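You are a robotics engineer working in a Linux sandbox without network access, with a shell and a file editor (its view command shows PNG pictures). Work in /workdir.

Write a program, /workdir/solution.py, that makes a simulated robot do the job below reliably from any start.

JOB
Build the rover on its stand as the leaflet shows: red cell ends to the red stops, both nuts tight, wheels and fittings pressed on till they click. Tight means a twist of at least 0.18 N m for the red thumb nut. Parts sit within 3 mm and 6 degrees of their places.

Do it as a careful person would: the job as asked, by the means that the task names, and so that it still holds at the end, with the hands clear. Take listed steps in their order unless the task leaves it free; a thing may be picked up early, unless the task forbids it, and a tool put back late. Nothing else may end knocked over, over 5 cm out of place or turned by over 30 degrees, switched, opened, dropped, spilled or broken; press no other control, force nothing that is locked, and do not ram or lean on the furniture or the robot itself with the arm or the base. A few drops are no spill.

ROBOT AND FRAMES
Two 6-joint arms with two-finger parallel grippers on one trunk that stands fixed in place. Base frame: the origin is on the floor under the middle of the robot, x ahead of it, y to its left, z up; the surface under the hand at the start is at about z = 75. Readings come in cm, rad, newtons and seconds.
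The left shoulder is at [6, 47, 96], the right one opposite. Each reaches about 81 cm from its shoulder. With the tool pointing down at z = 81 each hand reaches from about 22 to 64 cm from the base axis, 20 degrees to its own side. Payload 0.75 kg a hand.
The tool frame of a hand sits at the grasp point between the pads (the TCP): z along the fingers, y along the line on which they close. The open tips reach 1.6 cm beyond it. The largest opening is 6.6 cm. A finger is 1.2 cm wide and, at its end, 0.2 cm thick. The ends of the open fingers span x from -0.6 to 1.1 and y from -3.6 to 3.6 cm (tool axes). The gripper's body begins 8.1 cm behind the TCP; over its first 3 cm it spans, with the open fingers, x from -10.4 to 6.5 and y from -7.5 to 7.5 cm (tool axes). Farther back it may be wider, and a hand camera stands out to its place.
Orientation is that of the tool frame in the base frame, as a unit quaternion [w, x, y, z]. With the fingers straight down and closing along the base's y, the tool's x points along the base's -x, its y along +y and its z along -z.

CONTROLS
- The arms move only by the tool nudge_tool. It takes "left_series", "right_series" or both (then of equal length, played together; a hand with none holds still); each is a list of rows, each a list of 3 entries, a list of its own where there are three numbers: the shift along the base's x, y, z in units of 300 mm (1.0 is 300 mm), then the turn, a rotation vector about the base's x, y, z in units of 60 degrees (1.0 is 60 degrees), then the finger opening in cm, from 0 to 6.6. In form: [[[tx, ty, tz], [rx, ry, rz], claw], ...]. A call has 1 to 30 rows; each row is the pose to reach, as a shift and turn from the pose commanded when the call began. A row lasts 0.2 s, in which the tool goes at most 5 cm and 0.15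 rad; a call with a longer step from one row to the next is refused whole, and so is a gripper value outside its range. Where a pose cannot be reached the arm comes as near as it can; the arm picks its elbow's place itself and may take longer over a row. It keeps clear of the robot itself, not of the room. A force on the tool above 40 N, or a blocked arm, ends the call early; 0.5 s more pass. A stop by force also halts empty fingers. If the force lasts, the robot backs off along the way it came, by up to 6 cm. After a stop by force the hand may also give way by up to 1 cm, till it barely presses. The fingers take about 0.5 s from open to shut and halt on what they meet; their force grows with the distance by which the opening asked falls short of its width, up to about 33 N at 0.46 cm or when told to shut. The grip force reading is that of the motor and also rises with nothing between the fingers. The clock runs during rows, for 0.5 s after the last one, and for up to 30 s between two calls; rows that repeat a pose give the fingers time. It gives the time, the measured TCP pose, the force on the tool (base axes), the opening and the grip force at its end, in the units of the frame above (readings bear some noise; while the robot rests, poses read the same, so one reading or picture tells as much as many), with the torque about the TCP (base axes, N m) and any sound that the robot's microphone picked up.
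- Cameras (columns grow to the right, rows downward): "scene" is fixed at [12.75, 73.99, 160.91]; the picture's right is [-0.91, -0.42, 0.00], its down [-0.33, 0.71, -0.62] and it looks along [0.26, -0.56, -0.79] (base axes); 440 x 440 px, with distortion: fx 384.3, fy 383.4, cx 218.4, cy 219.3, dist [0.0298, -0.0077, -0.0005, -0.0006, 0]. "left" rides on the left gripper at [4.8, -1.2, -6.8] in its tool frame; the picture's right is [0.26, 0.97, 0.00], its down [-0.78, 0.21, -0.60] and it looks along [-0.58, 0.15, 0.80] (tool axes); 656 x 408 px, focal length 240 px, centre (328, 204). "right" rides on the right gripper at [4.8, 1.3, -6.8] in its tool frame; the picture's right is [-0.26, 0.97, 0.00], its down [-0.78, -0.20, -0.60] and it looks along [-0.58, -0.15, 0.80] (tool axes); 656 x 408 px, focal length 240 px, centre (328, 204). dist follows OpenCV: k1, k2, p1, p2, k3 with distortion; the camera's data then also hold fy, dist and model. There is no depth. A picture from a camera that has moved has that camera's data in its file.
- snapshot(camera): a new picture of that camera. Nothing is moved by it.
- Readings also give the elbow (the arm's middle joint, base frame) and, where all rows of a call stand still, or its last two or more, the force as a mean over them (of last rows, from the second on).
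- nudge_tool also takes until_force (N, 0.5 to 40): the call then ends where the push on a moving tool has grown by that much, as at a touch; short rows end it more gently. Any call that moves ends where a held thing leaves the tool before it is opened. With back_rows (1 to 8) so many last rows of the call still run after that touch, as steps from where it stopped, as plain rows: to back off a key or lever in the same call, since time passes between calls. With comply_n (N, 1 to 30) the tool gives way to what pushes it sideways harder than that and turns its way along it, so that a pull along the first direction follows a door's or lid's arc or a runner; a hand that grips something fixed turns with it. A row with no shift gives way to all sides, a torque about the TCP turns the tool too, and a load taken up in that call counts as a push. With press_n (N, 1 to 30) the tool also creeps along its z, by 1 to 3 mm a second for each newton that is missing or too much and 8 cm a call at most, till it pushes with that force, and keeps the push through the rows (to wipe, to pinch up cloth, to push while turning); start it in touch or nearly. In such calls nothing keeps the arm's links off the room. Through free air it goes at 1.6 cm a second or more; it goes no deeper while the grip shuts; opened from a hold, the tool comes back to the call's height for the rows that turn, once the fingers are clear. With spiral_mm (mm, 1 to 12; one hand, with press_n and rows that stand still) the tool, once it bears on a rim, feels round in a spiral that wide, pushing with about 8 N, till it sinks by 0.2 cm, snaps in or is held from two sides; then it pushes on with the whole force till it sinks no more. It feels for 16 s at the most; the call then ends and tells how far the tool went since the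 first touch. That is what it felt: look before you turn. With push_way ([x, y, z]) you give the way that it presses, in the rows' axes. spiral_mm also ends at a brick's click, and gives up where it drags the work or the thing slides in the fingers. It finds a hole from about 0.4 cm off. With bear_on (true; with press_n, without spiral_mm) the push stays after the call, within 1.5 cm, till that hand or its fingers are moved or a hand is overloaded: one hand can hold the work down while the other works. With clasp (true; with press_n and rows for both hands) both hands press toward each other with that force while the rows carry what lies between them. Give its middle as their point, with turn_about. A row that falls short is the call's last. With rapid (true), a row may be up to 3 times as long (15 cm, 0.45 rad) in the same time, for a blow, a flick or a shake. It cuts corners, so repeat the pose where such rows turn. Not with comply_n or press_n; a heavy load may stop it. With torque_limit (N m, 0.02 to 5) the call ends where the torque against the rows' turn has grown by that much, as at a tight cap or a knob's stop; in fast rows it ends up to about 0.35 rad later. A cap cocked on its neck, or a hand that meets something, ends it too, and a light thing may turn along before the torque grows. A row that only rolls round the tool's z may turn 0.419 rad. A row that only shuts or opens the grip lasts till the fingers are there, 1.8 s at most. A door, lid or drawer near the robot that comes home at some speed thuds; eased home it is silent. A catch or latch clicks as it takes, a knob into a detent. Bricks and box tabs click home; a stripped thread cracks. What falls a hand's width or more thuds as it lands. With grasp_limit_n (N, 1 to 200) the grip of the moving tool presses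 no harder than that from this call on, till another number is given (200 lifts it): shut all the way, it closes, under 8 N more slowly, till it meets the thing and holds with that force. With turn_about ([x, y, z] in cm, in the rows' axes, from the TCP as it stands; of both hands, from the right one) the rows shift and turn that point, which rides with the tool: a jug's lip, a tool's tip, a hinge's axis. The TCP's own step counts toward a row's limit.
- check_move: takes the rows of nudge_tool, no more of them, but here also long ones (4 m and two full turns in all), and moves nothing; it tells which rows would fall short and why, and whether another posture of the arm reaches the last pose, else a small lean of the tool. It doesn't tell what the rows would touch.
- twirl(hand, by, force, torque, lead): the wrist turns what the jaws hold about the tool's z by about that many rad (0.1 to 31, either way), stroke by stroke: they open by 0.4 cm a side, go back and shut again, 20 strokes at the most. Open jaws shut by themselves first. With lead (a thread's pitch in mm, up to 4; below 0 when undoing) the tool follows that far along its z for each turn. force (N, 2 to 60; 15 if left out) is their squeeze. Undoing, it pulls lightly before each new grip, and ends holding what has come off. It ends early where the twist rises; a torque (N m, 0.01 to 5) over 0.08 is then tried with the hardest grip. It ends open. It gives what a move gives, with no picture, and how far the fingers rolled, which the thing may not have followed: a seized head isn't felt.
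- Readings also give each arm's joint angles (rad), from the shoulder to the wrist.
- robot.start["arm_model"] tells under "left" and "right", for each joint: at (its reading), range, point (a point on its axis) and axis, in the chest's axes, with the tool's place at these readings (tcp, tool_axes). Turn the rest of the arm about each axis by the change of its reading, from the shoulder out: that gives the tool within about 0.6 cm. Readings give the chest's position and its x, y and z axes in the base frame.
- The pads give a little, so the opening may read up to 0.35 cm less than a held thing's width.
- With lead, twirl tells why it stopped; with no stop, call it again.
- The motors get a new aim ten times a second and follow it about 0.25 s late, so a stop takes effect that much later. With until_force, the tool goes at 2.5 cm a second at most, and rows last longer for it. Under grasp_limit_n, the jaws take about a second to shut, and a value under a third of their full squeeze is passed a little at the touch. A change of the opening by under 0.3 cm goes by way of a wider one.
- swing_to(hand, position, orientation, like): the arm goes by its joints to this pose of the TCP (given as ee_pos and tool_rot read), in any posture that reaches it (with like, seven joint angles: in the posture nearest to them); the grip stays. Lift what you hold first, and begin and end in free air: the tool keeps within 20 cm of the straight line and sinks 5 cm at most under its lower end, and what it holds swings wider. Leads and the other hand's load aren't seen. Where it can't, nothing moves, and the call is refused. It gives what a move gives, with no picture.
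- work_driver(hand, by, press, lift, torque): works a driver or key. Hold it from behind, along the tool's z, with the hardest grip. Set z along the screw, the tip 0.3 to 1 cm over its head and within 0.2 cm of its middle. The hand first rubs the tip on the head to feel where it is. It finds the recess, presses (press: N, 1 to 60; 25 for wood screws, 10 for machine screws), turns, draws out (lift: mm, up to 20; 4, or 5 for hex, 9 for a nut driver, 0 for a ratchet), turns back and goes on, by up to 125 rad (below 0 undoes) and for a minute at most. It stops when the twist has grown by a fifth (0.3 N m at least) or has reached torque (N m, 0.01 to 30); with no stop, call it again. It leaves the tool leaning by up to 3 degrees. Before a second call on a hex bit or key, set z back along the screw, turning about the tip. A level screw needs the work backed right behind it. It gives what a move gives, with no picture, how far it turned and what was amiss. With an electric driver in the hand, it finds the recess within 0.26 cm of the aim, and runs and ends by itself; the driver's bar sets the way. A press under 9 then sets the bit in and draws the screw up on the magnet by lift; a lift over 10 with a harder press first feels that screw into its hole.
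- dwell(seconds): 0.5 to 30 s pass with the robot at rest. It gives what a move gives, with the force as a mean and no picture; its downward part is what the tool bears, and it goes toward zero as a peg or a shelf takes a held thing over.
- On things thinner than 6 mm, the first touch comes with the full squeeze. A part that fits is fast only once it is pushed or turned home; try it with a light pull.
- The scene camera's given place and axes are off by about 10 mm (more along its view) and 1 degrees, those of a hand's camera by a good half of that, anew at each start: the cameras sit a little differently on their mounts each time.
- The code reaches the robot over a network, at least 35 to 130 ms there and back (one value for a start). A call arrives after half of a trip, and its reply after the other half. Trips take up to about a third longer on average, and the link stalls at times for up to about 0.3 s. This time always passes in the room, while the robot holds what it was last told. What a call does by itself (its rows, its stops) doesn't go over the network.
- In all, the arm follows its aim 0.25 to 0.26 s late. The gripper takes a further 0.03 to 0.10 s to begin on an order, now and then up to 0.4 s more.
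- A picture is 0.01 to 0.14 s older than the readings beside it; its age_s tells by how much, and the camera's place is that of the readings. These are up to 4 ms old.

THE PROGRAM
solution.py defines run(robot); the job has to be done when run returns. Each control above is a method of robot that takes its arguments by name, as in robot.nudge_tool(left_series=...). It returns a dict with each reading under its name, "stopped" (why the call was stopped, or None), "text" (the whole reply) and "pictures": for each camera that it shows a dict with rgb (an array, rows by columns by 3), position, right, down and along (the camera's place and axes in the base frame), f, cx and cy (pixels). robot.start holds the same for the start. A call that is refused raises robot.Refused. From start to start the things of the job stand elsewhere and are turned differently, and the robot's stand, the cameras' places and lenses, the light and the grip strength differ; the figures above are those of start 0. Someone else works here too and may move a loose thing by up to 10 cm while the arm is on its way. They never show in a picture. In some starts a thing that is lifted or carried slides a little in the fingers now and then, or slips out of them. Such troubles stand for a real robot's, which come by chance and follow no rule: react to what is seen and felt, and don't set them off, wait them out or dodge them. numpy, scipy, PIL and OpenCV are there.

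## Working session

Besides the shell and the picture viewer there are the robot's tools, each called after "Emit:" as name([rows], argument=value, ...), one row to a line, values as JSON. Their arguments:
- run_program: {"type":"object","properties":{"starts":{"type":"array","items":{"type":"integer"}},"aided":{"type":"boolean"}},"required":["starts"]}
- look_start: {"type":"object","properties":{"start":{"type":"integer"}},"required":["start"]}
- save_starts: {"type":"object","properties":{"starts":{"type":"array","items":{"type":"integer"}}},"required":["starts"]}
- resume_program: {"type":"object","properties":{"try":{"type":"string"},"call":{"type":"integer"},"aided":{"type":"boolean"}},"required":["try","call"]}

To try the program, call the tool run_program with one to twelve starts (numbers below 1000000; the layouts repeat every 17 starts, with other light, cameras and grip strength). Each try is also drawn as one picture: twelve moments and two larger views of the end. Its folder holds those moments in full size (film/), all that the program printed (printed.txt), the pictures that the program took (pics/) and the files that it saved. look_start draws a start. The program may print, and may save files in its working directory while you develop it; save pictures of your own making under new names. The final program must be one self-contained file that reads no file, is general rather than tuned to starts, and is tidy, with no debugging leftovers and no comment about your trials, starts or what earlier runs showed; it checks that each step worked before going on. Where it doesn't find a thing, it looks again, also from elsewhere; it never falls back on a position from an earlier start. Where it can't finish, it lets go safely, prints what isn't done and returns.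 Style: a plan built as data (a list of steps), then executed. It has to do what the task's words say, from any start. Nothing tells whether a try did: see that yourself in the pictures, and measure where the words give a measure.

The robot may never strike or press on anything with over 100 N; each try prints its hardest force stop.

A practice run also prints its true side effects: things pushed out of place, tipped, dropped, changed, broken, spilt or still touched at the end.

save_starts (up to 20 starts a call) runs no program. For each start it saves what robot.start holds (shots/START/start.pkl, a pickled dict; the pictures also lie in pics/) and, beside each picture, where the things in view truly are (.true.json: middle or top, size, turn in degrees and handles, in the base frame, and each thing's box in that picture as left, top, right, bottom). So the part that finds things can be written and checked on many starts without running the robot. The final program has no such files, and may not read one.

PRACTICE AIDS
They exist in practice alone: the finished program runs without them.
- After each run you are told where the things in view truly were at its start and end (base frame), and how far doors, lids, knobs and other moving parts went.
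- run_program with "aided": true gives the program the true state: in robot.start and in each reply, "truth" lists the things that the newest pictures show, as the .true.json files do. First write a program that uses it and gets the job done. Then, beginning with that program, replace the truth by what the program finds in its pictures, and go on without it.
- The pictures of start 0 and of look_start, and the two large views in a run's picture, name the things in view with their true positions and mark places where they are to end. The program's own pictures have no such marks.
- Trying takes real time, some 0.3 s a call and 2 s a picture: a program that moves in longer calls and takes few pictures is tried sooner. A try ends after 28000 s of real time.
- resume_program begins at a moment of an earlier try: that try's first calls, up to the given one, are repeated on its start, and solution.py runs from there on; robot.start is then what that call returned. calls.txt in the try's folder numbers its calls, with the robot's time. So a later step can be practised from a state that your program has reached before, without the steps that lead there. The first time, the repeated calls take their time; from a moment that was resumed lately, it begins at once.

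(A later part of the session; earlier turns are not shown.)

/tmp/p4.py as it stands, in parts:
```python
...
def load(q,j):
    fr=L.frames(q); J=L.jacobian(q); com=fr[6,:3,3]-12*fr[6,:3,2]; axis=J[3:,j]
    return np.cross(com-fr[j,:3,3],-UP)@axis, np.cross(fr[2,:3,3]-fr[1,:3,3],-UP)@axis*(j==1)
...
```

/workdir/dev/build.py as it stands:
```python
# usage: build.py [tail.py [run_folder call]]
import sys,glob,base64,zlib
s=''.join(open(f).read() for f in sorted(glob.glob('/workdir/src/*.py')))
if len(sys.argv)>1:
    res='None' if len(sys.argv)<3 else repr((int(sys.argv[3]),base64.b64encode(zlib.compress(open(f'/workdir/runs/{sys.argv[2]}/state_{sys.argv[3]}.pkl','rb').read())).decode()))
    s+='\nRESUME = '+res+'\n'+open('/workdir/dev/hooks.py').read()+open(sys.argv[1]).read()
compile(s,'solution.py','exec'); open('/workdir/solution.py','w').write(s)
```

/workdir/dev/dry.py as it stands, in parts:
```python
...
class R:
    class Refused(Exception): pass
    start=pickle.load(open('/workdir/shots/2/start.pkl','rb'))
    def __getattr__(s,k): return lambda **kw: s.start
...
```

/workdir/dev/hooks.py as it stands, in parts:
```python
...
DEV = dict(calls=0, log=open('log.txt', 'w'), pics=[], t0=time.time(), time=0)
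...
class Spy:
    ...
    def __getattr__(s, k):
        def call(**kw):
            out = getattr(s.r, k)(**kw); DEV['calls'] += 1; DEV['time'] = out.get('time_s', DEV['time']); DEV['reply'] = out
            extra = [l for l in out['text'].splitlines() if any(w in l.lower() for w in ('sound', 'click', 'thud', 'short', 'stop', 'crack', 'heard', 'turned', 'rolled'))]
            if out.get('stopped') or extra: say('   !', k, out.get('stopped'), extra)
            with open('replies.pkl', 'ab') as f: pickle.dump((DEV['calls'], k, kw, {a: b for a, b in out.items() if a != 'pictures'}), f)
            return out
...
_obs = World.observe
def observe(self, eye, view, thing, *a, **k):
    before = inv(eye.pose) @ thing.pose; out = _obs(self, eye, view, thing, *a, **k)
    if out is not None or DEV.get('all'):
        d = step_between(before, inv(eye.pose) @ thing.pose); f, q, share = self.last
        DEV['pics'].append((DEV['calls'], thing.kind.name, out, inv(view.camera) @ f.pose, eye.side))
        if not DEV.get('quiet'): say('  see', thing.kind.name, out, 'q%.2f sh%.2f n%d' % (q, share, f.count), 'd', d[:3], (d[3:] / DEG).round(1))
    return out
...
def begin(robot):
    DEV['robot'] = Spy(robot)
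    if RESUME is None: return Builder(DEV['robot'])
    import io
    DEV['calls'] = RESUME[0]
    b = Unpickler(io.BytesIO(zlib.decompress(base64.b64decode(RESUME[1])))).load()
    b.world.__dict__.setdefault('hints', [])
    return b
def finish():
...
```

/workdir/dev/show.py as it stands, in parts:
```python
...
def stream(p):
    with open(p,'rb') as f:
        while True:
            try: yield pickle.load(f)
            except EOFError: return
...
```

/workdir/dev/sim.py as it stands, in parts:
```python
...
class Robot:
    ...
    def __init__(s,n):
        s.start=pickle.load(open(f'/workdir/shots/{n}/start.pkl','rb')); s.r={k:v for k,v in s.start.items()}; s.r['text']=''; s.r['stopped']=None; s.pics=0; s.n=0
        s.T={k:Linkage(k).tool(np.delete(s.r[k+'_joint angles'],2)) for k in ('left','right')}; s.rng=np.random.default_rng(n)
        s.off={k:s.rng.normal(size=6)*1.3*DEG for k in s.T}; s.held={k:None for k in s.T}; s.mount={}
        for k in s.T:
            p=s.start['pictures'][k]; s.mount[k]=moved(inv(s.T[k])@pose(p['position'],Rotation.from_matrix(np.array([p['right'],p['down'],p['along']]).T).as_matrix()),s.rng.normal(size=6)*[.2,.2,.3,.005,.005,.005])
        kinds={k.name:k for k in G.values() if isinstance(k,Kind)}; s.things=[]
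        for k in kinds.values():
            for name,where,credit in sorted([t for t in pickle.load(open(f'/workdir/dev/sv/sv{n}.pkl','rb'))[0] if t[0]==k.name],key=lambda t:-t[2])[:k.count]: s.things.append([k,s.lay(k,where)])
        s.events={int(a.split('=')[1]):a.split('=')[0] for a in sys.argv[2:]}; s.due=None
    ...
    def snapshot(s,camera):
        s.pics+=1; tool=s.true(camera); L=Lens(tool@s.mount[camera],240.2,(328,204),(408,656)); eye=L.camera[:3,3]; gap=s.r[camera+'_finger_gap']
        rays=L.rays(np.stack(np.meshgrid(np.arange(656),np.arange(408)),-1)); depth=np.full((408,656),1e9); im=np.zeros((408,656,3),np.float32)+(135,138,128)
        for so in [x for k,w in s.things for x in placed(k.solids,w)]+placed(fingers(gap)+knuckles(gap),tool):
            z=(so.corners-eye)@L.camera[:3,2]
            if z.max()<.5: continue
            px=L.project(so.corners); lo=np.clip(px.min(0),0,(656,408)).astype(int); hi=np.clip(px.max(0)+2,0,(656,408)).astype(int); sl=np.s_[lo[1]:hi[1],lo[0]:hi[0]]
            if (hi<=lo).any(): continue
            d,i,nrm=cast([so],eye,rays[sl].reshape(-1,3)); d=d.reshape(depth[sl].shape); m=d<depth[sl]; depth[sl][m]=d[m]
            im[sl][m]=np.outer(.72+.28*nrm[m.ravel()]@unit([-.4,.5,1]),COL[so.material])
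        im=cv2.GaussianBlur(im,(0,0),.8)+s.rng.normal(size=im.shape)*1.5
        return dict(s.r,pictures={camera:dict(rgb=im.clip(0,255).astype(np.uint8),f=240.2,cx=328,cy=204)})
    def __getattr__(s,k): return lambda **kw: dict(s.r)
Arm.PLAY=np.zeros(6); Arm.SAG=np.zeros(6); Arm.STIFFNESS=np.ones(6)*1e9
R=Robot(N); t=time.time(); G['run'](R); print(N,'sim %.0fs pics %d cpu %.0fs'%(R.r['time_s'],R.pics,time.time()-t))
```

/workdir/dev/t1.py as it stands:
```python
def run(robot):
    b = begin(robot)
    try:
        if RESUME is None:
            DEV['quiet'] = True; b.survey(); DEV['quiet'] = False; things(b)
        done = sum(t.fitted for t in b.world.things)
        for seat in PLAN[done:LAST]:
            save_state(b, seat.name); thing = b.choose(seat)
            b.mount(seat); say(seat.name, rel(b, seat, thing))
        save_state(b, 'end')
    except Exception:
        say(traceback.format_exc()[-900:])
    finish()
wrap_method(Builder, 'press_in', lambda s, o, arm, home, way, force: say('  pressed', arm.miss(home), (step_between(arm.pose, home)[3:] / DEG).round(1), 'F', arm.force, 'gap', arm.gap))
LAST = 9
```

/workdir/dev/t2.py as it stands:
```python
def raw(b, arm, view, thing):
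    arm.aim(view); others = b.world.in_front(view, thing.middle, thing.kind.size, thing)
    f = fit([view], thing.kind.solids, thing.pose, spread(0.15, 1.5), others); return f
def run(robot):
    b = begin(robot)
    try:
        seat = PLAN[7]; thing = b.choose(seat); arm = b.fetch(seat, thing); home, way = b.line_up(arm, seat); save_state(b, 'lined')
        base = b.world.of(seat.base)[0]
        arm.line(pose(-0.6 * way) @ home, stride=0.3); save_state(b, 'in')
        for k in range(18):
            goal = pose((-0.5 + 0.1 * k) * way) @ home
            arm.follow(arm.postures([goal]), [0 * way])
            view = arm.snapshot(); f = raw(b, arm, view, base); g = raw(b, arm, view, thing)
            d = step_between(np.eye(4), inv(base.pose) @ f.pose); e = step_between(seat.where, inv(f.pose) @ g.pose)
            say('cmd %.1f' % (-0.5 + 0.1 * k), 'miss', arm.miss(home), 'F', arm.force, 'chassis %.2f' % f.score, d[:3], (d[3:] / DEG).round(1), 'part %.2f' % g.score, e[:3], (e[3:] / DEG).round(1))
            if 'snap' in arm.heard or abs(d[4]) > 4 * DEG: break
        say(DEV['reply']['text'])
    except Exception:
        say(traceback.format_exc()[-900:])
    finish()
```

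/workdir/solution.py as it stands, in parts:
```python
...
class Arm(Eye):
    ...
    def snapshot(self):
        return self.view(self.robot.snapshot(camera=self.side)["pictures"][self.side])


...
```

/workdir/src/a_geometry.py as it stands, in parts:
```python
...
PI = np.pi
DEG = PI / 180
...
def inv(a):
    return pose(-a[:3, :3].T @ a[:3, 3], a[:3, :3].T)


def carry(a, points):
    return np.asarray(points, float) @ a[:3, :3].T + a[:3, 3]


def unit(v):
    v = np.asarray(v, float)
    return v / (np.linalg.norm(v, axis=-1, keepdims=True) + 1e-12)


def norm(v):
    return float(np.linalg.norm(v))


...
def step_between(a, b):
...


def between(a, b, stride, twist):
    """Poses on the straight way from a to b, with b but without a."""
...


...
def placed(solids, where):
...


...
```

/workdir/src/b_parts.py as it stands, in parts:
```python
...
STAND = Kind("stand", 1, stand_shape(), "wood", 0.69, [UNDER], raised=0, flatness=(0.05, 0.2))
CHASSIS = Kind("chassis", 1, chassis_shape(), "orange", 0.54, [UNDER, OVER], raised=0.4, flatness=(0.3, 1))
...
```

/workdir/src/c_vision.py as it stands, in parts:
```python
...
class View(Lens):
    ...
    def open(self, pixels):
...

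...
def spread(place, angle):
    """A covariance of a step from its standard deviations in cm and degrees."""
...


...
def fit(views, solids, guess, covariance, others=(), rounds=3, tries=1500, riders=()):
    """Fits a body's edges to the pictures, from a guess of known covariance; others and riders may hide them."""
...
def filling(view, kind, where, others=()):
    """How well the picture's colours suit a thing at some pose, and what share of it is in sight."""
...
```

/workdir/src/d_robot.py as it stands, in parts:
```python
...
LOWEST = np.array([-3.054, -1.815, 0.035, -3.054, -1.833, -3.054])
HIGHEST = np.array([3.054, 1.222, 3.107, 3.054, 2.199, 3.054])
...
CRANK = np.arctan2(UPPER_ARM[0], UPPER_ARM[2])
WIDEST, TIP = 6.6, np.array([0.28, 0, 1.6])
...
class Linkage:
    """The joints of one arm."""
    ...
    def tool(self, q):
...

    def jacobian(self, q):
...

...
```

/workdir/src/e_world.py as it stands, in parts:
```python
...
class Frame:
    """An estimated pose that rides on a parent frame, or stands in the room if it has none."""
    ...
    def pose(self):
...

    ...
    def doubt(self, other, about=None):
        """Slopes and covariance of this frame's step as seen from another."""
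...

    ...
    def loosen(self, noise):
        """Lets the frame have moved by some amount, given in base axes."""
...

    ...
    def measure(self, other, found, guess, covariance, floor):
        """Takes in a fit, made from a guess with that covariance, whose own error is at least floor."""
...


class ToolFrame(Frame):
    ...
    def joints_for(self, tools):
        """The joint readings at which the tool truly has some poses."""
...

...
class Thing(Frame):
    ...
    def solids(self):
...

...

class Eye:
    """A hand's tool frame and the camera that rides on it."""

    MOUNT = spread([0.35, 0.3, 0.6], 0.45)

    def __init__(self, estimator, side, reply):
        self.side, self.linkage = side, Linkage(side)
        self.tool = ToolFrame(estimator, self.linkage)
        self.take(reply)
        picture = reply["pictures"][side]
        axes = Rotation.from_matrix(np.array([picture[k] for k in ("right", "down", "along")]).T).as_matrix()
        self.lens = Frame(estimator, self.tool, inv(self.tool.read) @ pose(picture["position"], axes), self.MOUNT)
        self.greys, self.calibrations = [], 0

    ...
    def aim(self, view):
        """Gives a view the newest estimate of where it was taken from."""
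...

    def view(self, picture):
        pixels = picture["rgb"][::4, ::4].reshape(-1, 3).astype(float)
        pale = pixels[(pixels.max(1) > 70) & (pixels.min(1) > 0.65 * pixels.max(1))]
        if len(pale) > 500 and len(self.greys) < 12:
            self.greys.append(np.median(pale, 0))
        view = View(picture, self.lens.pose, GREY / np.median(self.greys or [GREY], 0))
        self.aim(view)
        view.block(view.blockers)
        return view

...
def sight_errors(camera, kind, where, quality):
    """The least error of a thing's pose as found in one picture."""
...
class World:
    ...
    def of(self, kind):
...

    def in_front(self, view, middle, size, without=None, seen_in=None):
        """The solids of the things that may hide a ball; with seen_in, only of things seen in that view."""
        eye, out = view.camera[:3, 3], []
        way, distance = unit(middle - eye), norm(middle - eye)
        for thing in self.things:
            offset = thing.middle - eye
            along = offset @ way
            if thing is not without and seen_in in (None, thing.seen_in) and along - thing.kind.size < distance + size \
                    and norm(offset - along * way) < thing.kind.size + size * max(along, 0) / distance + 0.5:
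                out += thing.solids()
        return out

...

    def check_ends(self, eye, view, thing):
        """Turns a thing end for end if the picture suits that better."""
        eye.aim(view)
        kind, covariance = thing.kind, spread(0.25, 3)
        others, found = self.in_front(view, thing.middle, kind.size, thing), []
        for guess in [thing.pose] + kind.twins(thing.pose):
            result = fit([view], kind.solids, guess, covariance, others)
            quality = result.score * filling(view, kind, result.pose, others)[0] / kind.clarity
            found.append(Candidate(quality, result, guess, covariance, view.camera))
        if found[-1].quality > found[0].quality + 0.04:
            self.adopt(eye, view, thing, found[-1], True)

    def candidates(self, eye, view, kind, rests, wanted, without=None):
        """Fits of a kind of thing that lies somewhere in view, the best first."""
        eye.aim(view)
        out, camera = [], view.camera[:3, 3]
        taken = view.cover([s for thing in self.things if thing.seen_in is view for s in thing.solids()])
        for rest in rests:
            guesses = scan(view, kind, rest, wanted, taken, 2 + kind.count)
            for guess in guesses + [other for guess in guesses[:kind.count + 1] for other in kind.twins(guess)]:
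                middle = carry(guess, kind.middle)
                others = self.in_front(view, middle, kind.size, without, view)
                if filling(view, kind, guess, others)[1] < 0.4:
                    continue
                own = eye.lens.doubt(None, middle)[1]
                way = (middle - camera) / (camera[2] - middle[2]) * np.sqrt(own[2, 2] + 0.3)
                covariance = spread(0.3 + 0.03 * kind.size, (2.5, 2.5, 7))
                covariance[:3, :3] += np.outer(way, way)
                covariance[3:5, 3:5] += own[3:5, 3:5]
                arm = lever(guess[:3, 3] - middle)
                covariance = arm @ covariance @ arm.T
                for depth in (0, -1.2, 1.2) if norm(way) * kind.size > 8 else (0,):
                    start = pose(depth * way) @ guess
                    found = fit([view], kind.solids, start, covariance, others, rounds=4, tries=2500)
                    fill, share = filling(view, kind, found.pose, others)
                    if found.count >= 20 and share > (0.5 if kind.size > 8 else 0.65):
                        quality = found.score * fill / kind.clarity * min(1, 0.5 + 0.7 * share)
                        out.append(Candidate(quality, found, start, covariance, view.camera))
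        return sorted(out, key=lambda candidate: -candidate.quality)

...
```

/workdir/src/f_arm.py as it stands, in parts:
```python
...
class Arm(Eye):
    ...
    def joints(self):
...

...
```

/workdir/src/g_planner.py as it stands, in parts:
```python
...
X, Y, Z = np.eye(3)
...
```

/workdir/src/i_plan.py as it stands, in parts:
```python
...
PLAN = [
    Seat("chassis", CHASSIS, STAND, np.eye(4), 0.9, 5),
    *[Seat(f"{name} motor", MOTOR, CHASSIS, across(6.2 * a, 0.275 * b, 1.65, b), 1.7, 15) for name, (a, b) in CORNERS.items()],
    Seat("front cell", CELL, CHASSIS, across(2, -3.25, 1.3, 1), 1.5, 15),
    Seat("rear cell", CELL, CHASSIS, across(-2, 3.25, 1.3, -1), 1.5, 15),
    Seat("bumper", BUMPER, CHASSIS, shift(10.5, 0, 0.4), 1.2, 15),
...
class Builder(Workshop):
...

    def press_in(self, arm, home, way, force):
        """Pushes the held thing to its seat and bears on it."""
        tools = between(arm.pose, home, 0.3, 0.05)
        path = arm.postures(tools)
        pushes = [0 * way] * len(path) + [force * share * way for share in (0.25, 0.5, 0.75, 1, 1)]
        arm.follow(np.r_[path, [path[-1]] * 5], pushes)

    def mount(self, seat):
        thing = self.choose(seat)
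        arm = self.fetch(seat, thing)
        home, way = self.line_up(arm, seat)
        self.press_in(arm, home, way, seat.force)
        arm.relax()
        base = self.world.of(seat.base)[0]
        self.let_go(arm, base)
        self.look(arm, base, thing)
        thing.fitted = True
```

Emit:
run_program(starts=[2,3])

```text
start 2: the program ran to its end; ended at 166 s after 168 calls; force stops 0; side effects: none; picture: runs/017_start2/film.png
truly, at the start (base frame, cm): build stand middle [47.5, 20.0, 76.8], turned -90.0 degrees; orange chassis middle [47.4, 56.3, 77.4], turned -90.0 degrees; blue deck middle [50.6, 37.6, 77.7], turned -158.0 degrees; gear motor middle [48.1, -0.7, 76.6], turned -172.0 degrees; gear motor middle [48.1, -9.9, 76.6], turned -172.0 degrees; gear motor middle [42.7, -0.7, 76.6], turned -172.0 degrees; gear motor middle [42.7, -9.9, 76.6], turned -172.0 degrees; teal cell middle [48.1, -18.9, 76.3], turned -160.0 degrees; teal cell middle [42.7, -18.9, 76.3], turned -160.0 degrees; rover wheel middle [55.1, 0.8, 78.4], turned -103.0 degrees; rover wheel middle [55.1, -5.9, 78.4], turned -103.0 degrees; rover wheel middle [55.1, -12.6, 78.4], turned -103.0 degrees; rover wheel middle [55.1, -19.3, 78.4], turned -103.0 degrees; red thumb nut middle [28.1, 31.3, 75.8], turned -119.0 degrees; red thumb nut middle [34.9, 13.8, 75.8], turned 72.0 degrees; white bumper middle [32.1, 53.9, 76.7], turned -105.0 degrees
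truly, at the end (base frame, cm): build stand middle [47.5, 20.0, 76.8], turned -90.0 degrees; orange chassis middle [47.4, 56.3, 77.4], turned -90.0 degrees; blue deck middle [50.6, 37.6, 77.7], turned -158.0 degrees; gear motor middle [48.1, -0.7, 76.6], turned -172.0 degrees; gear motor middle [48.1, -9.9, 76.6], turned -172.0 degrees; gear motor middle [42.7, -0.7, 76.6], turned -172.0 degrees; gear motor middle [42.7, -9.9, 76.6], turned -172.0 degrees; teal cell middle [48.1, -18.9, 76.3], turned -160.0 degrees; teal cell middle [42.7, -18.9, 76.3], turned -160.0 degrees; rover wheel middle [55.1, 0.8, 78.4], turned -103.0 degrees; rover wheel middle [55.1, -5.9, 78.4], turned -103.0 degrees; rover wheel middle [55.1, -12.6, 78.4], turned -103.0 degrees; rover wheel middle [55.1, -19.3, 78.4], turned -103.0 degrees; red thumb nut middle [28.1, 31.3, 75.8], turned -119.0 degrees; red thumb nut middle [34.9, 13.8, 75.8], turned 72.0 degrees; white bumper middle [32.1, 53.9, 76.7], turned -105.0 degrees

start 3: the program ran to its end; ended at 159 s after 168 calls; force stops 0; side effects: none; picture: runs/017_start3/film.png
truly, at the start (base frame, cm): build stand middle [47.5, 15.0, 76.8], turned -90.0 degrees; orange chassis middle [47.4, 51.3, 77.4], turned -90.0 degrees; blue deck middle [50.7, 31.1, 77.7], turned -113.0 degrees; gear motor middle [48.1, -5.7, 76.6], turned -173.0 degrees; gear motor middle [48.1, -14.9, 76.6], turned -173.0 degrees; gear motor middle [42.7, -5.7, 76.6], turned -173.0 degrees; gear motor middle [42.7, -14.9, 76.6], turned -173.0 degrees; teal cell middle [48.1, -23.9, 76.3], turned -161.0 degrees; teal cell middle [42.7, -23.9, 76.3], turned -161.0 degrees; rover wheel middle [55.1, -4.2, 78.4], turned -104.0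 degrees; rover wheel middle [55.1, -10.9, 78.4], turned -104.0 degrees; rover wheel middle [55.1, -17.6, 78.4], turned -104.0 degrees; rover wheel middle [55.1, -24.3, 78.4], turned -104.0 degrees; red thumb nut middle [29.2, 26.9, 75.8], turned -142.0 degrees; red thumb nut middle [30.6, 3.6, 75.8], turned 70.0 degrees; white bumper middle [33.1, 51.3, 76.7], turned -90.0 degrees
truly, at the end (base frame, cm): build stand middle [47.5, 15.0, 76.8], turned -90.0 degrees; orange chassis middle [47.4, 51.3, 77.4], turned -90.0 degrees; blue deck middle [50.7, 31.1, 77.7], turned -113.0 degrees; gear motor middle [48.1, -5.7, 76.6], turned -173.0 degrees; gear motor middle [48.1, -14.9, 76.6], turned -173.0 degrees; gear motor middle [42.7, -5.7, 76.6], turned -173.0 degrees; gear motor middle [42.7, -14.9, 76.6], turned -173.0 degrees; teal cell middle [48.1, -23.9, 76.3], turned -161.0 degrees; teal cell middle [42.7, -23.9, 76.3], turned -161.0 degrees; rover wheel middle [55.1, -4.2, 78.4], turned -104.0 degrees; rover wheel middle [55.1, -10.9, 78.4], turned -104.0 degrees; rover wheel middle [55.1, -17.6, 78.4], turned -104.0 degrees; rover wheel middle [55.1, -24.3, 78.4], turned -104.0 degrees; red thumb nut middle [29.2, 26.9, 75.8], turned -142.0 degrees; red thumb nut middle [30.6, 3.6, 75.8], turned 70.0 degrees; white bumper middle [33.1, 51.3, 76.7], turned -90.0 degrees
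```

```bash
cd /workdir && cat > /tmp/p6.py <<'E'
exec(open('/workdir/dev/tools.py').read())
L=Linkage('left')
for s in (2,3):
    S=pickle.load(open(f'/workdir/runs/017_start{s}/steps.pkl','rb')); tag=np.array([x[0] for x in S]); C=np.array([x[1] for x in S])*1000; Q=np.array([x[2] for x in S])*1000
    tau=np.array([L.jacobian(x[2]).T@np.r_[np.array(x[5])/100,x[6]] for x in S]); dQ=np.diff(Q,axis=0,prepend=Q[:1]); dtau=np.diff(tau,axis=0,prepend=tau[:1])
    print('start',s,'creep',dQ[tag=='dwell'].std(0),'zero',dQ[tag=='zero'].std(0),'dtau zero',dtau[tag=='zero'].std(0))
    block=np.cumsum(tag=='go')
    for b in (1,2,3):
        i=np.flatnonzero((block==b)&(tag=='dwell')); line=''
        for j in range(6):
            mv=Q[i,j]-Q[i-2,j]; m=np.abs(mv)>3.6; lag=(Q-C)[i,j]; sg=np.sign(mv)
            X=np.c_[np.ones(m.sum()),-sg[m]]; x=np.linalg.lstsq(X,lag[m],rcond=None)[0]
            k=np.polyfit(lag,tau[i,j],1); r=tau[i,j]-np.polyval(k,lag)
            line+=' | %4.1f w%4.1f r%3.1f K%3.0f r%3.1f'%(x[0],x[1],np.std(lag[m]-X@x),k[0]*1000,r.std()/k[0])
        print(line)
E
python /tmp/p6.py
```

```text
start 2 creep [0.92 1.24 1.34 0.75 1.08 1.08] zero [0.38 0.7  0.78 0.   0.34 0.34] dtau zero [0.3  0.36 0.34 0.12 0.17 0.03]
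 |  4.3 w 4.9 r1.1 K 20 r6.3 | 18.8 w 7.6 r1.9 K 16 r20.6 |  8.7 w 7.4 r0.4 K103 r3.3 | -5.9 w 2.5 r2.2 K -3 r-28.6 | -1.9 w 0.1 r1.8 K-53 r-7.0 |  7.1 w 3.8 r4.5 K  3 r12.4
 |  3.6 w 5.0 r1.3 K 20 r14.3 | 22.0 w11.4 r2.7 K 26 r14.8 | 12.3 w 7.3 r4.2 K 88 r4.6 | -7.4 w 0.3 r2.2 K-12 r-10.6 | -0.4 w 0.6 r2.7 K  8 r57.6 |  5.2 w 4.6 r2.3 K  5 r4.4
 |  1.9 w 3.8 r1.3 K 36 r7.5 | 26.0 w13.3 r1.7 K 21 r23.3 |  9.9 w 7.2 r4.0 K 98 r5.5 | -7.9 w 1.1 r2.9 K 14 r6.3 |  4.8 w 1.4 r4.1 K 47 r11.2 |  4.6 w 3.9 r3.5 K  4 r7.3
start 3 creep [0.96 1.44 1.26 1.04 1.39 1.2 ] zero [0.62 0.65 0.58 0.   0.38 0.34] dtau zero [0.23 0.32 0.33 0.1  0.15 0.02]
 |  3.3 w 4.3 r3.2 K -3 r-59.1 | 17.6 w 7.7 r2.0 K 16 r16.5 |  6.4 w 5.7 r3.7 K 71 r6.2 | -4.7 w 1.8 r2.6 K  0 r1365.3 | -3.6 w 1.0 r4.9 K 12 r31.4 |  3.7 w 1.0 r2.6 K  3 r9.1
 |  2.7 w 3.4 r2.5 K 24 r7.0 | 25.4 w10.6 r2.2 K 18 r18.8 |  6.0 w 5.7 r4.1 K 65 r7.9 | -5.7 w 1.3 r1.1 K  6 r14.8 |  2.3 w 1.9 r3.3 K  5 r80.3 |  3.7 w 4.2 r3.5 K  5 r4.4
 |  1.9 w 5.2 r2.7 K  8 r32.6 | 25.2 w11.8 r3.1 K 38 r9.3 |  7.5 w 4.1 r4.3 K 54 r11.0 | -7.8 w 0.5 r2.5 K 12 r7.1 |  5.4 w 2.1 r3.6 K 63 r6.4 |  4.2 w 5.9 r3.6 K  5 r5.7
```

```bash
cd /workdir && cat > /tmp/p7.py <<'E'
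exec(open('/workdir/dev/tools.py').read())
L=Linkage('left'); np.set_printoptions(formatter={'float':lambda x:'%3.0f'%x},linewidth=200)
S=pickle.load(open(f'/workdir/runs/017_start2/steps.pkl','rb')); tag=np.array([x[0] for x in S]); C=np.array([x[1] for x in S])*1000; Q=np.array([x[2] for x in S])*1000
tau=np.array([L.jacobian(x[2]).T@np.r_[np.array(x[5])/100,x[6]] for x in S])
block=np.cumsum(tag=='go'); i=np.flatnonzero((block==2)&(tag=='dwell'))
for j in range(6):
    c0=C[i,j].mean(); print('c',j,C[i,j]-c0); print('q',j,Q[i,j]-Q[i,j].mean()); print('t  ',tau[i,j]*(10 if j<3 else 100)); print()
E
python /tmp/p7.py
```

```text
c 0 [ 16   7   2  15  -8   5  -8  -2   9  16  -3 -10  12 -11 -13  -9 -12  15 -10  -5  -1  -7]
q 0 [  8   8   7  10  -6   0   0   0   5   8   1  -6   5  -6  -9  -9  -9   8  -6  -6  -6  -6]
t   [ -5  -1   8   0   2  -1   2  -0  -0  -2   0  -5  -1   4  -2  -1   2   5   2  -0   2   2]

c 1 [ 14  -2  14  -7  -8   9  26  -1  -5 -15  13 -17  11  24 -19  -1 -20  15  -9 -24   9  -6]
q 1 [  2   0   0   0  -2   0  14  10   6   0   6  -2   2  10  -8  -8 -10   0  -4 -14  -4  -4]
t   [ -4   5  -5   5   2  -1  -5   6   5   1   2  -3  -8  -5   4   4   9  -2  10   1   2   4]

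c 2 [ 17 -14  -5  -5  -8   5  16 -17  -9  20 -17   7   9   6  12 -11  -9  12 -14  15 -11   3]
q 2 [ 15  -6  -2  -2  -2  -0   8 -13 -11  10 -11  -4   1   3   7  -4  -6  10   3  10   1   1]
t   [  1   8  -6  -3  -4  -3  -4   1  -7 -13  12 -14  -7  -2  -5   9   3  -4   8  -9  13  -2]

c 3 [  4  -4   5   7   7  -9  -8  -4   9  -0  -5  -7 -10   5  -1   3  -2   7  -0   1  -7   8]
q 3 [  6  -4   3   5   5  -9  -9  -2   3   3  -6  -6  -6   1   1   1   1   8  -2   0  -2   6]
t   [-23   3  36   1  11  -1  15   2   1 -10   5 -27  -1  12  -7  -6   3  23  10   1  13   3]

c 4 [  4  -8   2 -10  -2  -2   5  15 -13  10  -3  10  10   2  -9  -6  -0  14  -6   4 -13  -4]
q 4 [  5  -5  -5  -7  -3  -0   2  19 -14   9  -2   9  11   4  -3  -3  -0   9  -9   5 -14  -2]
t   [ 23  44 -22 -39 -39 -19  -7 -18 -69 -100  76 -90 -17   9 -56  49 -20 -22  11 -68  88 -37]

c 5 [ 17 -11 -11  10  19  18  -2  -6  -5   7   1   6  -7   6  18 -11  18 -15  -7 -15 -13 -15]
q 5 [ 10  -6  -8   6  14  16   6  -2  -2   2   0   2  -2  -0  14  -2  14 -14  -8 -12 -14 -14]
t   [ -3   3   2  -3  -0  -0   6   1   1  -4  -1  -7   1  -4   1   4  -3   5  -1   5   5  -2]
```

```bash
cd /workdir && cat > /tmp/p8.py <<'E'
exec(open('/workdir/dev/tools.py').read())
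L=Linkage('left'); from scipy.optimize import minimize
D=[]
for s in (2,3):
    S=pickle.load(open(f'/workdir/runs/017_start{s}/steps.pkl','rb')); tag=np.array([x[0] for x in S]); C=np.array([x[1] for x in S])*1000
    Q=np.array([L.joints(pose(x[3],L.tool(x[2])[:3,:3])) for x in S])*1000; block=np.cumsum(tag=='go')
    for b in (1,2,3):
        i=np.flatnonzero((block==b)&(tag=='dwell')); D.append((s,b,C[i],Q[i]))
res=[]
for s,b,C,Q in D:
    R=np.zeros((len(C)-1,6)); line=''
    for j in range(6):
        def pred(x):
            o,w,e=x; free=C[1:,j]+o; return np.clip(Q[:-1,j]+e*np.diff(C[:,j]),free-abs(w),free+abs(w))
        x=min((minimize(lambda x:((Q[1:,j]-pred(x))**2).sum(),[np.mean(Q[:,j]-C[:,j]),w,0.1],method='Nelder-Mead') for w in (2,6,12)),key=lambda r:r.fun).x
        R[:,j]=Q[1:,j]-pred(x); line+=' | w%4.1f e%4.1f r%3.1f'%(abs(x[1]),x[2],R[:,j].std())
    T=R@L.jacobian(Q[0]/1000).T/1000; T[:,3:]/=DEG; res.append(R); print(line,'task',T.std(0))
for k in (1,2,3): print(k,np.array([np.mean([np.corrcoef(R[k:,j],R[:-k,j])[0,1] for R in res]) for j in range(6)]))
print(np.corrcoef(np.concatenate(res).T))
E
python /tmp/p8.py
```

```text
 | w 5.6 e 0.0 r1.6 | w 7.9 e-0.3 r1.5 | w 7.5 e-0.2 r1.4 | w 2.8 e-1.2 r1.8 | w 0.3 e 0.2 r2.2 | w 5.0 e-0.3 r3.5 task [0.05 0.05 0.05 0.12 0.11 0.17]
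 | w 5.2 e-0.0 r1.1 | w13.0 e 0.1 r1.8 | w 8.5 e-0.0 r3.4 | w 1.7 e 0.0 r2.0 | w 1.3 e-0.7 r3.0 | w 4.3 e 0.1 r1.9 task [0.07 0.06 0.08 0.12 0.14 0.11]
 | w 4.2 e-0.0 r1.3 | w12.8 e 0.0 r1.2 | w 6.6 e-0.0 r2.4 | w 2.5 e 0.2 r3.4 | w 2.7 e 0.2 r4.3 | w 5.4 e-0.6 r3.6 task [0.06 0.07 0.08 0.17 0.2  0.14]
 | w 5.2 e 0.0 r2.5 | w 7.9 e-0.0 r2.2 | w 8.5 e 0.2 r2.1 | w 2.9 e-0.3 r2.5 | w 3.2 e-1.5 r3.7 | w 3.1 e-0.5 r3.4 task [0.09 0.07 0.06 0.17 0.21 0.19]
 | w 4.3 e 0.1 r2.3 | w10.4 e-0.0 r1.9 | w 5.6 e 0.2 r4.0 | w 2.2 e 0.5 r1.2 | w 4.1 e 0.6 r2.8 | w 4.8 e 0.3 r2.6 task [0.11 0.1  0.09 0.11 0.16 0.13]
 | w 4.9 e-0.0 r1.9 | w11.6 e-0.0 r2.1 | w 6.3 e 0.4 r2.7 | w 1.1 e 0.1 r2.7 | w 3.2 e 0.2 r2.9 | w 6.9 e 0.0 r2.7 task [0.07 0.09 0.11 0.14 0.2  0.17]
1 [ 0.14  0.01  0.18 -0.11 -0.1  -0.07]
2 [ 0.09 -0.06  0.11 -0.03 -0.04 -0.13]
3 [ 0.01  0.02 -0.02 -0.04  0.03 -0.02]
[[ 1.   -0.03  0.05 -0.39  0.03  0.44]
 [-0.03  1.   -0.5   0.08  0.35 -0.1 ]
 [ 0.05 -0.5   1.   -0.06 -0.49  0.06]
 [-0.39  0.08 -0.06  1.   -0.03 -0.45]
 [ 0.03  0.35 -0.49 -0.03  1.   -0.03]
 [ 0.44 -0.1   0.06 -0.45 -0.03  1.  ]]
```

```bash
cd /workdir && cat > /tmp/p9.py <<'E'
exec(open('/workdir/dev/tools.py').read())
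L=Linkage('left'); np.set_printoptions(precision=4)
S=pickle.load(open(f'/workdir/runs/017_start2/steps.pkl','rb')); Q=np.array([x[2] for x in S]); P=np.array([x[3] for x in S]); Z=Q.copy()
for j in range(6):
    c,s=max((abs(np.exp(2j*PI*Q[:,j]/s).mean()),s) for s in np.arange(1.5,2.6,0.0001)/1000 if abs(s-0.002)>5e-5); ph=np.angle(np.exp(2j*PI*Q[:,j]/s).mean())/2/PI*s
    Z[:,j]=np.round((Q[:,j]-ph)/s)*s+ph; print(j,c,s,np.abs(Z[:,j]-Q[:,j]).max())
for X in (Q,Z): print((np.array([L.tool(q)[:3,3] for q in X])-P).std(0))
E
python /tmp/p9.py
```

```text
0 0.5504351912962862 0.0017316999999999745 0.0006198695348623162
1 0.6449820770387982 0.0023158999999999103 0.000863491917657444
2 0.5423263970122664 0.0017553999999999719 0.0006227904376292503
3 0.5305005178018594 0.0017209999999999756 0.0004997057987687131
4 0.6265628791350245 0.002342099999999907 0.0005715898189966317
5 0.6646314330740368 0.0023748999999999034 0.0008551470080347106
[0.0248 0.0302 0.0321]
[0.0242 0.0276 0.0398]
```

```bash
cd /workdir
cat > src/f_arm.py <<'E'


# ---------------------------------------------------------------- moving an arm

class Trouble(Exception):
    """Something didn't go as planned; the step may be tried anew."""


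class Arm(Eye):
    """Moves by joint readings. Friction leaves each joint behind its command, so the rows lead by that much."""

    PLAY = np.array([4.6, 3.0, 6.8, 2.0, 2.2, 4.5]) / 1000
    PLAY_PER_CM = np.array([0, 0.17, 0, 0, 0, 0]) / 1000
    SAG = np.array([0, 19.0, 8.4, 0.5, 2.0, -1.3]) / 1000
    SCATTER = np.array([2.0, 2.0, 3.0, 2.5, 3.0, 3.0]) / 1000
    STIFFNESS = np.array([170, 190, 175, 50, 50, 15.0])

    def __init__(self, robot, estimator, side):
        self.robot = robot
        super().__init__(estimator, side, robot.start)
        self.claw, self.held, self.grip, self.heard = WIDEST, None, None, ""
        self.sag = self.SAG.copy()
        self.lose_command()

    @property
    def joints(self):
        return self.tool.joints

    @property
    def pose(self):
        return self.tool.pose

    def take(self, reply):
        super().take(reply)
        self.force = np.array(reply[self.side + "_contact_force"])

    def lose_command(self):
        """Guesses the commanded joints after a call that left them unknown."""
        self.command, self.sag_doubt = self.joints - self.sag, np.full(6, 0.012 ** 2)

    def call(self, control, **arguments):
        reply = getattr(self.robot, control)(**arguments)
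        self.take(reply)
        self.heard += " " + str(reply.get("heard") or "")
        return reply

    def send(self, commands, **options):
        """Leads the commanded joints through some postures; tells why the arm stopped early, if it did."""
        tools = [self.linkage.tool(self.command)]
        for command in commands:
            tools += list(between(tools[-1], self.linkage.tool(command), 4.9, 0.147))
        while len(tools) > 1:
            rows = []
            for tool in tools[1:31]:
                step = step_between(tools[0], tool)
                if norm(step[3:]) > 2.8:
                    break
                rows.append([(step[:3] / 30).tolist(), (step[3:] * 3 / PI).tolist(), float(self.claw)])
            stopped = self.call("nudge_tool", **{self.side + "_series": rows}, **options)["stopped"]
            if stopped:
                self.lose_command()
                return stopped
            tools = tools[len(rows):]
        self.command = commands[-1]
        return None

    def play(self, posture):
        tool = self.linkage.tool(posture)
        return self.PLAY + self.PLAY_PER_CM * norm((tool[:3, 3] - 12 * tool[:3, 2] - self.linkage.shoulder)[:2])

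    def follow(self, path, push=None, **options):
        """Goes through postures, one a row. With push (N for each row, base axes) it is taken to end in touch."""
        lead, last, commands, before = np.zeros(6), self.joints, [], self.joints
        for k, posture in enumerate(path):
            moving = np.abs(posture - last) > 0.0009
            lead, last = np.where(moving, np.sign(posture - last), lead), np.where(moving, posture, last)
            extra = 0 if push is None else self.linkage.jacobian(posture)[:3].T @ push[k] / 100 / self.STIFFNESS
            commands.append(posture - self.sag + lead * self.play(posture) + extra)
        stopped = self.send(commands + commands[-1:], **options)
        self.sag_doubt = self.sag_doubt + (0.02 * np.abs(self.joints - before).max()) ** 2 + 0.0009 ** 2
        if not stopped and push is None:
            off = self.joints - path[-1]
            off += (lead == 0) * np.sign(off) * self.play(path[-1])
            gain = ((lead != 0) | (np.abs(self.joints - before) > 0.004)) / (1 + self.SCATTER ** 2 / self.sag_doubt)
            self.sag, self.sag_doubt = self.sag + gain * off, (1 - gain) * self.sag_doubt
        return stopped

    def postures(self, tools):
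        path = self.tool.joints_for(tools)
        if (path < LOWEST).any() or (path > HIGHEST).any() or (path[:, 2] + self.tool.offsets[2] < CRANK + 0.05).any() \
                or np.abs(np.diff(np.r_[[self.joints], path], axis=0)).max() > 1:
            raise Trouble("a pose is out of reach")
        return path

    def line(self, *targets, stride=1.5):
        """Goes straight to poses through free air."""
        tools = [self.pose]
        for target in targets:
            tools += list(between(tools[-1], target, stride, 0.1))
        self.free(self.postures(tools[1:]))

    def free(self, path):
        stopped = self.follow(path)
        if stopped:
            raise Trouble(f"the {self.side} arm stopped: {stopped}")

    def bear(self, target, force=(0, 0, 0), stride=0.3):
        """Goes straight to a pose where it may touch something, then adds a push in small steps."""
        path = self.postures(between(self.pose, target, stride, 0.05))
        count = int(np.ceil(norm(force) / 3))
        pushes = [np.zeros(3)] * len(path) + [np.array(force) * (k + 1) / count for k in range(count)]
        stopped = self.follow(np.concatenate([path, *[path[-1:]] * count]), pushes)
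        if stopped:
            raise Trouble(f"the {self.side} arm stopped: {stopped}")

    def miss(self, target, point=TIP):
        return carry(target, point) - carry(self.pose, point)

    def settle(self, target, tolerance, along=None, point=TIP):
        """Corrects the pose till a point of the hand is near its aim; along one direction it may be farther off."""
        for attempt in range(12):
            miss = self.miss(target, point)
            if along is not None:
                miss -= 0.7 * along * (miss @ along)
            if norm(miss) < tolerance * (1 + attempt / 12) and norm(step_between(self.pose, target)[3:]) < 1.0 * DEG:
                return
            self.line(target)

    def jaws(self, opening, **options):
        self.claw = float(np.clip(opening, 0, WIDEST))
        self.send([self.command], **options)

    def relax(self):
        """Takes the command back to where the arm is, so that it no longer pushes."""
        self.send([self.joints - self.sag])

    def snapshot(self):
        return self.view(self.call("snapshot", camera=self.side)["pictures"][self.side])
E
python - <<'E'
p='/workdir/src/e_world.py'; s=open(p).read()
old=s[s.index("    def in_front(self, view"):s.index("    def check_ends(")]
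new='''    def riders(self, base):
        """The parts that are fitted on a thing, or on one another upon it."""
        direct = [thing for thing in self.things if thing.parent is base]
        return direct + [rider for thing in direct for rider in self.riders(thing)]

    def in_front(self, view, middle, size, without=(), seen_in=None):
        """The solids of the things that may hide a ball; with seen_in, only of things seen in that view."""
        eye, out = view.camera[:3, 3], []
        way, distance = unit(middle - eye), norm(middle - eye)
        for thing in self.things:
            offset = thing.middle - eye
            along = offset @ way
            if thing not in without and seen_in in (None, thing.seen_in) and along - thing.kind.size < distance + size \\
                    and norm(offset - along * way) < thing.kind.size + size * max(along, 0) / distance + 0.5:
                out += thing.solids()
        return out

    def observe(self, eye, view, thing, slack=None, least=0.62):
        """Measures a thing where it is believed to be: True if seen, False if not there, None if out of sight."""
        eye.aim(view)
        kind, where = thing.kind, thing.pose
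        if (thing.middle - view.camera[:3, 3]) @ view.camera[:3, 2] < 1:
            return None
        riders = self.riders(thing) if kind is not STAND else []
        load = [solid for rider in riders for solid in placed(rider.kind.solids, inv(where) @ rider.pose)]
        others = self.in_front(view, thing.middle, kind.size, [thing, *riders])
        share = filling(view, kind, where, others)[1]
        covariance = 3 * thing.doubt(eye.lens)[1] + spread(0.04, 0.4) + (0 if slack is None else slack)
        sideways = view.camera[:3, :2].T @ thing.doubt(eye.lens, thing.middle)[1][:3, :3] @ view.camera[:3, :2]
        if share < 0.15 or np.sqrt(np.trace(sideways)) > 0.05 * norm(thing.middle - view.camera[:3, 3]):
            return None
        found = fit([view], kind.solids + load, where, covariance, others)
        quality = found.score * filling(view, kind, found.pose, others + placed(load, found.pose))[0] / kind.clarity
        self.last = found, quality, share
        if found.count < 25 or quality < least:
            return False if share > 0.5 else None
        if slack is not None:
            thing.loosen(slack)
        thing.measure(eye.lens, found, where, covariance, sight_errors(view.camera, kind, where, quality * share ** 0.3))
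        thing.credit, thing.seen_in = thing.credit + quality * share, view
        return True

'''
s=s.replace(old,new).replace("others, found = self.in_front(view, thing.middle, kind.size, thing), []","others, found = self.in_front(view, thing.middle, kind.size, [thing]), []").replace("others = self.in_front(view, middle, kind.size, without, view)","others = self.in_front(view, middle, kind.size, [without], view)")
open(p,'w').write(s)
p='/workdir/src/i_plan.py'; s=open(p).read()
old=s[s.index("    def press_in("):s.index("    def mount(")]
s=s.replace(old,'''    def press_in(self, arm, home, way, force):
        """Pushes the held thing to its seat and bears on it."""
        arm.bear(home, force * way)

''')
open(p,'w').write(s)
p='/workdir/dev/hooks.py'; s=open(p).read()
s=s.replace("    b.world.__dict__.setdefault('hints', [])\n","""    for a in b.arms.values():
        if not hasattr(a, 'sag'): a.sag = a.SAG.copy(); a.lose_command()
""")
s=s.replace("""    before = inv(eye.pose) @ thing.pose; out = _obs(self, eye, view, thing, *a, **k)
    if out is not None or DEV.get('all'):""","""    before = inv(eye.pose) @ thing.pose; self.last = None; out = _obs(self, eye, view, thing, *a, **k)
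    if self.last is not None:""")
s=s.replace("""            extra = [l for l in out['text'].splitlines() if any(w in l.lower() for w in ('sound', 'click', 'thud', 'short', 'stop', 'crack', 'heard', 'turned', 'rolled'))]
""","""            extra = [l for l in out['text'].splitlines() if not l.startswith(('time_s', 'left_', 'right_', 'chest', 'left joints allow', 'right joints allow', 'Picture', 'picture'))][:4] if k != 'snapshot' or out.get('heard') else []
""")
open(p,'w').write(s)
for p in ('/workdir/dev/sim.py','/workdir/dev/stub.py'):
    s=open(p).read().replace("Arm.PLAY=np.zeros(6);","Arm.PLAY=Arm.PLAY_PER_CM=np.zeros(6);"); open(p,'w').write(s)
p='/workdir/dev/t2.py'; s=open(p).read()
s=s.replace("others = b.world.in_front(view, thing.middle, thing.kind.size, thing)","R = b.world.riders(thing); others = b.world.in_front(view, thing.middle, thing.kind.size, [thing] + R)").replace("fit([view], thing.kind.solids,","fit([view], thing.kind.solids + [s for r in R for s in placed(r.kind.solids, inv(thing.pose) @ r.pose)],")
s=s.replace("arm.follow(arm.postures([goal]), [0 * way])","arm.bear(goal)").replace("seat = PLAN[7];","seat = PLAN[7]; b.world.of(CHASSIS)[0].loosen(spread(0.05, 0.3));")
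open(p,'w').write(s)
E
python dev/build.py dev/t1.py && python dev/stub.py 31 && tail -n 3 /tmp/stub/log.txt && python dev/build.py dev/t2.py 015_start2 247
```

```text
31 sim 278s pics 68 cpu 4s
[213 278s] deck off seat [-0. -0.  0.] [-0.  0. -0.]
[213 278s] STATE end
[213 278s] END real 4s
```

Emit:
resume_program(try="015_start2", call=247)

```text
start 2: the program ran to its end; ended at 362 s after 2 calls; force stops 0; side effects: none; picture: runs/018_start2/film.png
truly, at the start (base frame, cm): build stand middle [47.5, 20.0, 76.8], turned -90.0 degrees; orange chassis middle [47.4, 56.3, 77.4], turned -90.0 degrees; blue deck middle [50.6, 37.6, 77.7], turned -158.0 degrees; gear motor middle [48.1, -0.7, 76.6], turned -172.0 degrees; gear motor middle [48.1, -9.9, 76.6], turned -172.0 degrees; gear motor middle [42.7, -0.7, 76.6], turned -172.0 degrees; gear motor middle [42.7, -9.9, 76.6], turned -172.0 degrees; teal cell middle [48.1, -18.9, 76.3], turned -160.0 degrees; teal cell middle [42.7, -18.9, 76.3], turned -160.0 degrees; rover wheel middle [55.1, 0.8, 78.4], turned -103.0 degrees; rover wheel middle [55.1, -5.9, 78.4], turned -103.0 degrees; rover wheel middle [55.1, -12.6, 78.4], turned -103.0 degrees; rover wheel middle [55.1, -19.3, 78.4], turned -103.0 degrees; red thumb nut middle [28.1, 31.3, 75.8], turned -119.0 degrees; red thumb nut middle [34.9, 13.8, 75.8], turned 72.0 degrees; white bumper middle [32.1, 53.9, 76.7], turned -105.0 degrees
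truly, at the end (base frame, cm): orange chassis middle [46.5, 20.0, 79.8], turned -90.0 degrees; blue deck middle [50.6, 37.6, 77.7], turned -158.0 degrees; gear motor middle [41.3, 23.6, 79.8], turned -36.0 degrees; gear motor middle [53.6, 23.8, 79.4], turned 0.0 degrees; gear motor middle [41.3, 16.3, 79.4], turned -179.0 degrees; gear motor middle [53.7, 16.5, 79.5], turned 1.0 degrees; teal cell middle [49.5, 20.0, 79.1], turned 1.0 degrees; teal cell middle [45.5, 19.9, 79.1], turned 0.0 degrees; rover wheel middle [55.1, 0.7, 78.4], turned -16.0 degrees; rover wheel middle [55.0, -6.0, 78.4], turned -3.0 degrees; rover wheel middle [55.1, -12.7, 78.4], turned -179.0 degrees; rover wheel middle [55.1, -19.4, 78.4], turned -179.0 degrees; red thumb nut middle [28.1, 31.3, 75.8], turned -119.0 degrees; red thumb nut middle [34.9, 13.8, 75.8], turned 72.0 degrees; white bumper middle [32.1, 53.9, 76.7], turned -105.0 degrees; green rover board middle [35.0, 7.1, 76.1], turned -90.0 degrees
```

```bash
cd /workdir && tail -n 22 runs/018_start2/log.txt | cut -c1-180
```

```text
  File "solution.py", line 1648, in take
    view, seen = self.look(arm, thing)
                 ~~~~~~~~~^^^^^^^^^^^^
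  File "solution.py", line 1495, in look
    view = arm.snapshot()
  File "solution.py", line 1880, in new
    out = old(self, *a, **k); after(self, out, *a, **k); return out
  File "solution.py", line 1316, in snapshot
    return self.view(self.call("snapshot", camera=self.side)["pictures"][self.side])
                     ~~~~~~~~~^^^^^^^^^^^^^^^^^^^^^^^^^^^^^^
  File "solution.py", line 1221, in call
    self.take(reply)
    ~~~~~~~~~^^^^^^^
  File "solution.py", line 1212, in take
    super().take(reply)
    ~~~~~~~~~~~~^^^^^^^
  File "solution.py", line 1000, in take
    self.tool.take(np.delete(reply[self.side + "_joint angles"], 2), reply[self.side + "_ee_pos"])
                             ~~~~~^^^^^^^^^^^^^^^^^^^^^^^^^^^^^
KeyError: 'left_joint angles'

[249 362s] END real 4s
```

```bash
cd /workdir && python - <<'E'
exec(open('dev/show.py').read().split("if __name__")[0])
R=list(stream('runs/015_start2/replies.pkl')); 
print([r[3] for r in R if r[1]=='snapshot'][0])
import glob; f=sorted(glob.glob('runs/015_start2/pics/*left.json'))[-1]; print(open(f).read()[:600])
E
```

```text
{'stopped': None, 'text': 'taken', 'taken': ''}
{"position": [45.5, -0.27, 94.89], "right": [-0.9642, -0.2595, -0.0539], "down": [-0.2383, 0.7595, 0.6053], "along": [-0.1161, 0.5965, -0.7942], "f": 240.2, "cx": 328.0, "cy": 204.0, "age_s": 0.039}
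```

```bash
cd /workdir && python - <<'E'
p='/workdir/src/e_world.py'; s=open(p).read()
s=s.replace("""        picture = reply["pictures"][side]
        axes = Rotation.from_matrix(np.array([picture[k] for k in ("right", "down", "along")]).T).as_matrix()
        self.lens = Frame(estimator, self.tool, inv(self.tool.read) @ pose(picture["position"], axes), self.MOUNT)
""","""        self.mount = inv(self.tool.read) @ camera_of(reply["pictures"][side])
        self.lens = Frame(estimator, self.tool, self.mount, self.MOUNT)
""")
s=s.replace('''class Eye:
''','''def camera_of(picture):
    axes = np.array([picture[name] for name in ("right", "down", "along")]).T
    return pose(picture["position"], Rotation.from_matrix(axes).as_matrix())


class Eye:
''')
s=s.replace('''    def view(self, picture):
''','''    def view(self, picture):
        read = camera_of(picture) @ inv(self.mount)
        self.tool.take(self.linkage.joints(read), read[:3, 3])
''')
open(p,'w').write(s)
p='/workdir/src/f_arm.py'; s=open(p).read()
s=s.replace('self.call("snapshot", camera=self.side)','self.robot.snapshot(camera=self.side)'); open(p,'w').write(s)
p='/workdir/dev/sim.py'; s=open(p).read()
s=s.replace("            p=s.start['pictures'][k]; s.mount[k]=","            p=s.start['pictures'][k]; s.nom=getattr(s,'nom',{}); s.nom[k]=inv(s.T[k])@camera_of(p); s.mount[k]=")
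s=s.replace("        return dict(s.r,pictures={camera:dict(rgb=im.clip(0,255).astype(np.uint8),f=240.2,cx=328,cy=204)})","        C=s.T[camera]@s.nom[camera]; return dict(text='taken',stopped=None,pictures={camera:dict(rgb=im.clip(0,255).astype(np.uint8),f=240.2,cx=328,cy=204,position=C[:3,3],right=C[:3,0],down=C[:3,1],along=C[:3,2])})"); open(p,'w').write(s)
p='/workdir/dev/hooks.py'; s=open(p).read()
s=s.replace("a.lose_command()\n","a.lose_command(); s0 = START; a.mount = inv(pose(s0[a.side + '_ee_pos'], a.linkage.tool(np.delete(s0[a.side + '_joint angles'], 2))[:3, :3])) @ camera_of(s0['pictures'][a.side])\n",1); open(p,'w').write(s)
import pickle
s0=pickle.load(open('/workdir/shots/2/start.pkl','rb')); import numpy as np
d={k:list(map(float,v)) for k,v in s0.items() if k.endswith(('ee_pos','angles'))}; d['pictures']={k:{n:list(map(float,s0['pictures'][k][n])) for n in ('position','right','down','along')} for k in ('left','right')}
open('/workdir/dev/t2.py','a').write('START = '+repr(d)+'\n')
E
python dev/build.py dev/t2.py 015_start2 247; grep -c START solution.py
```

```text
2
```

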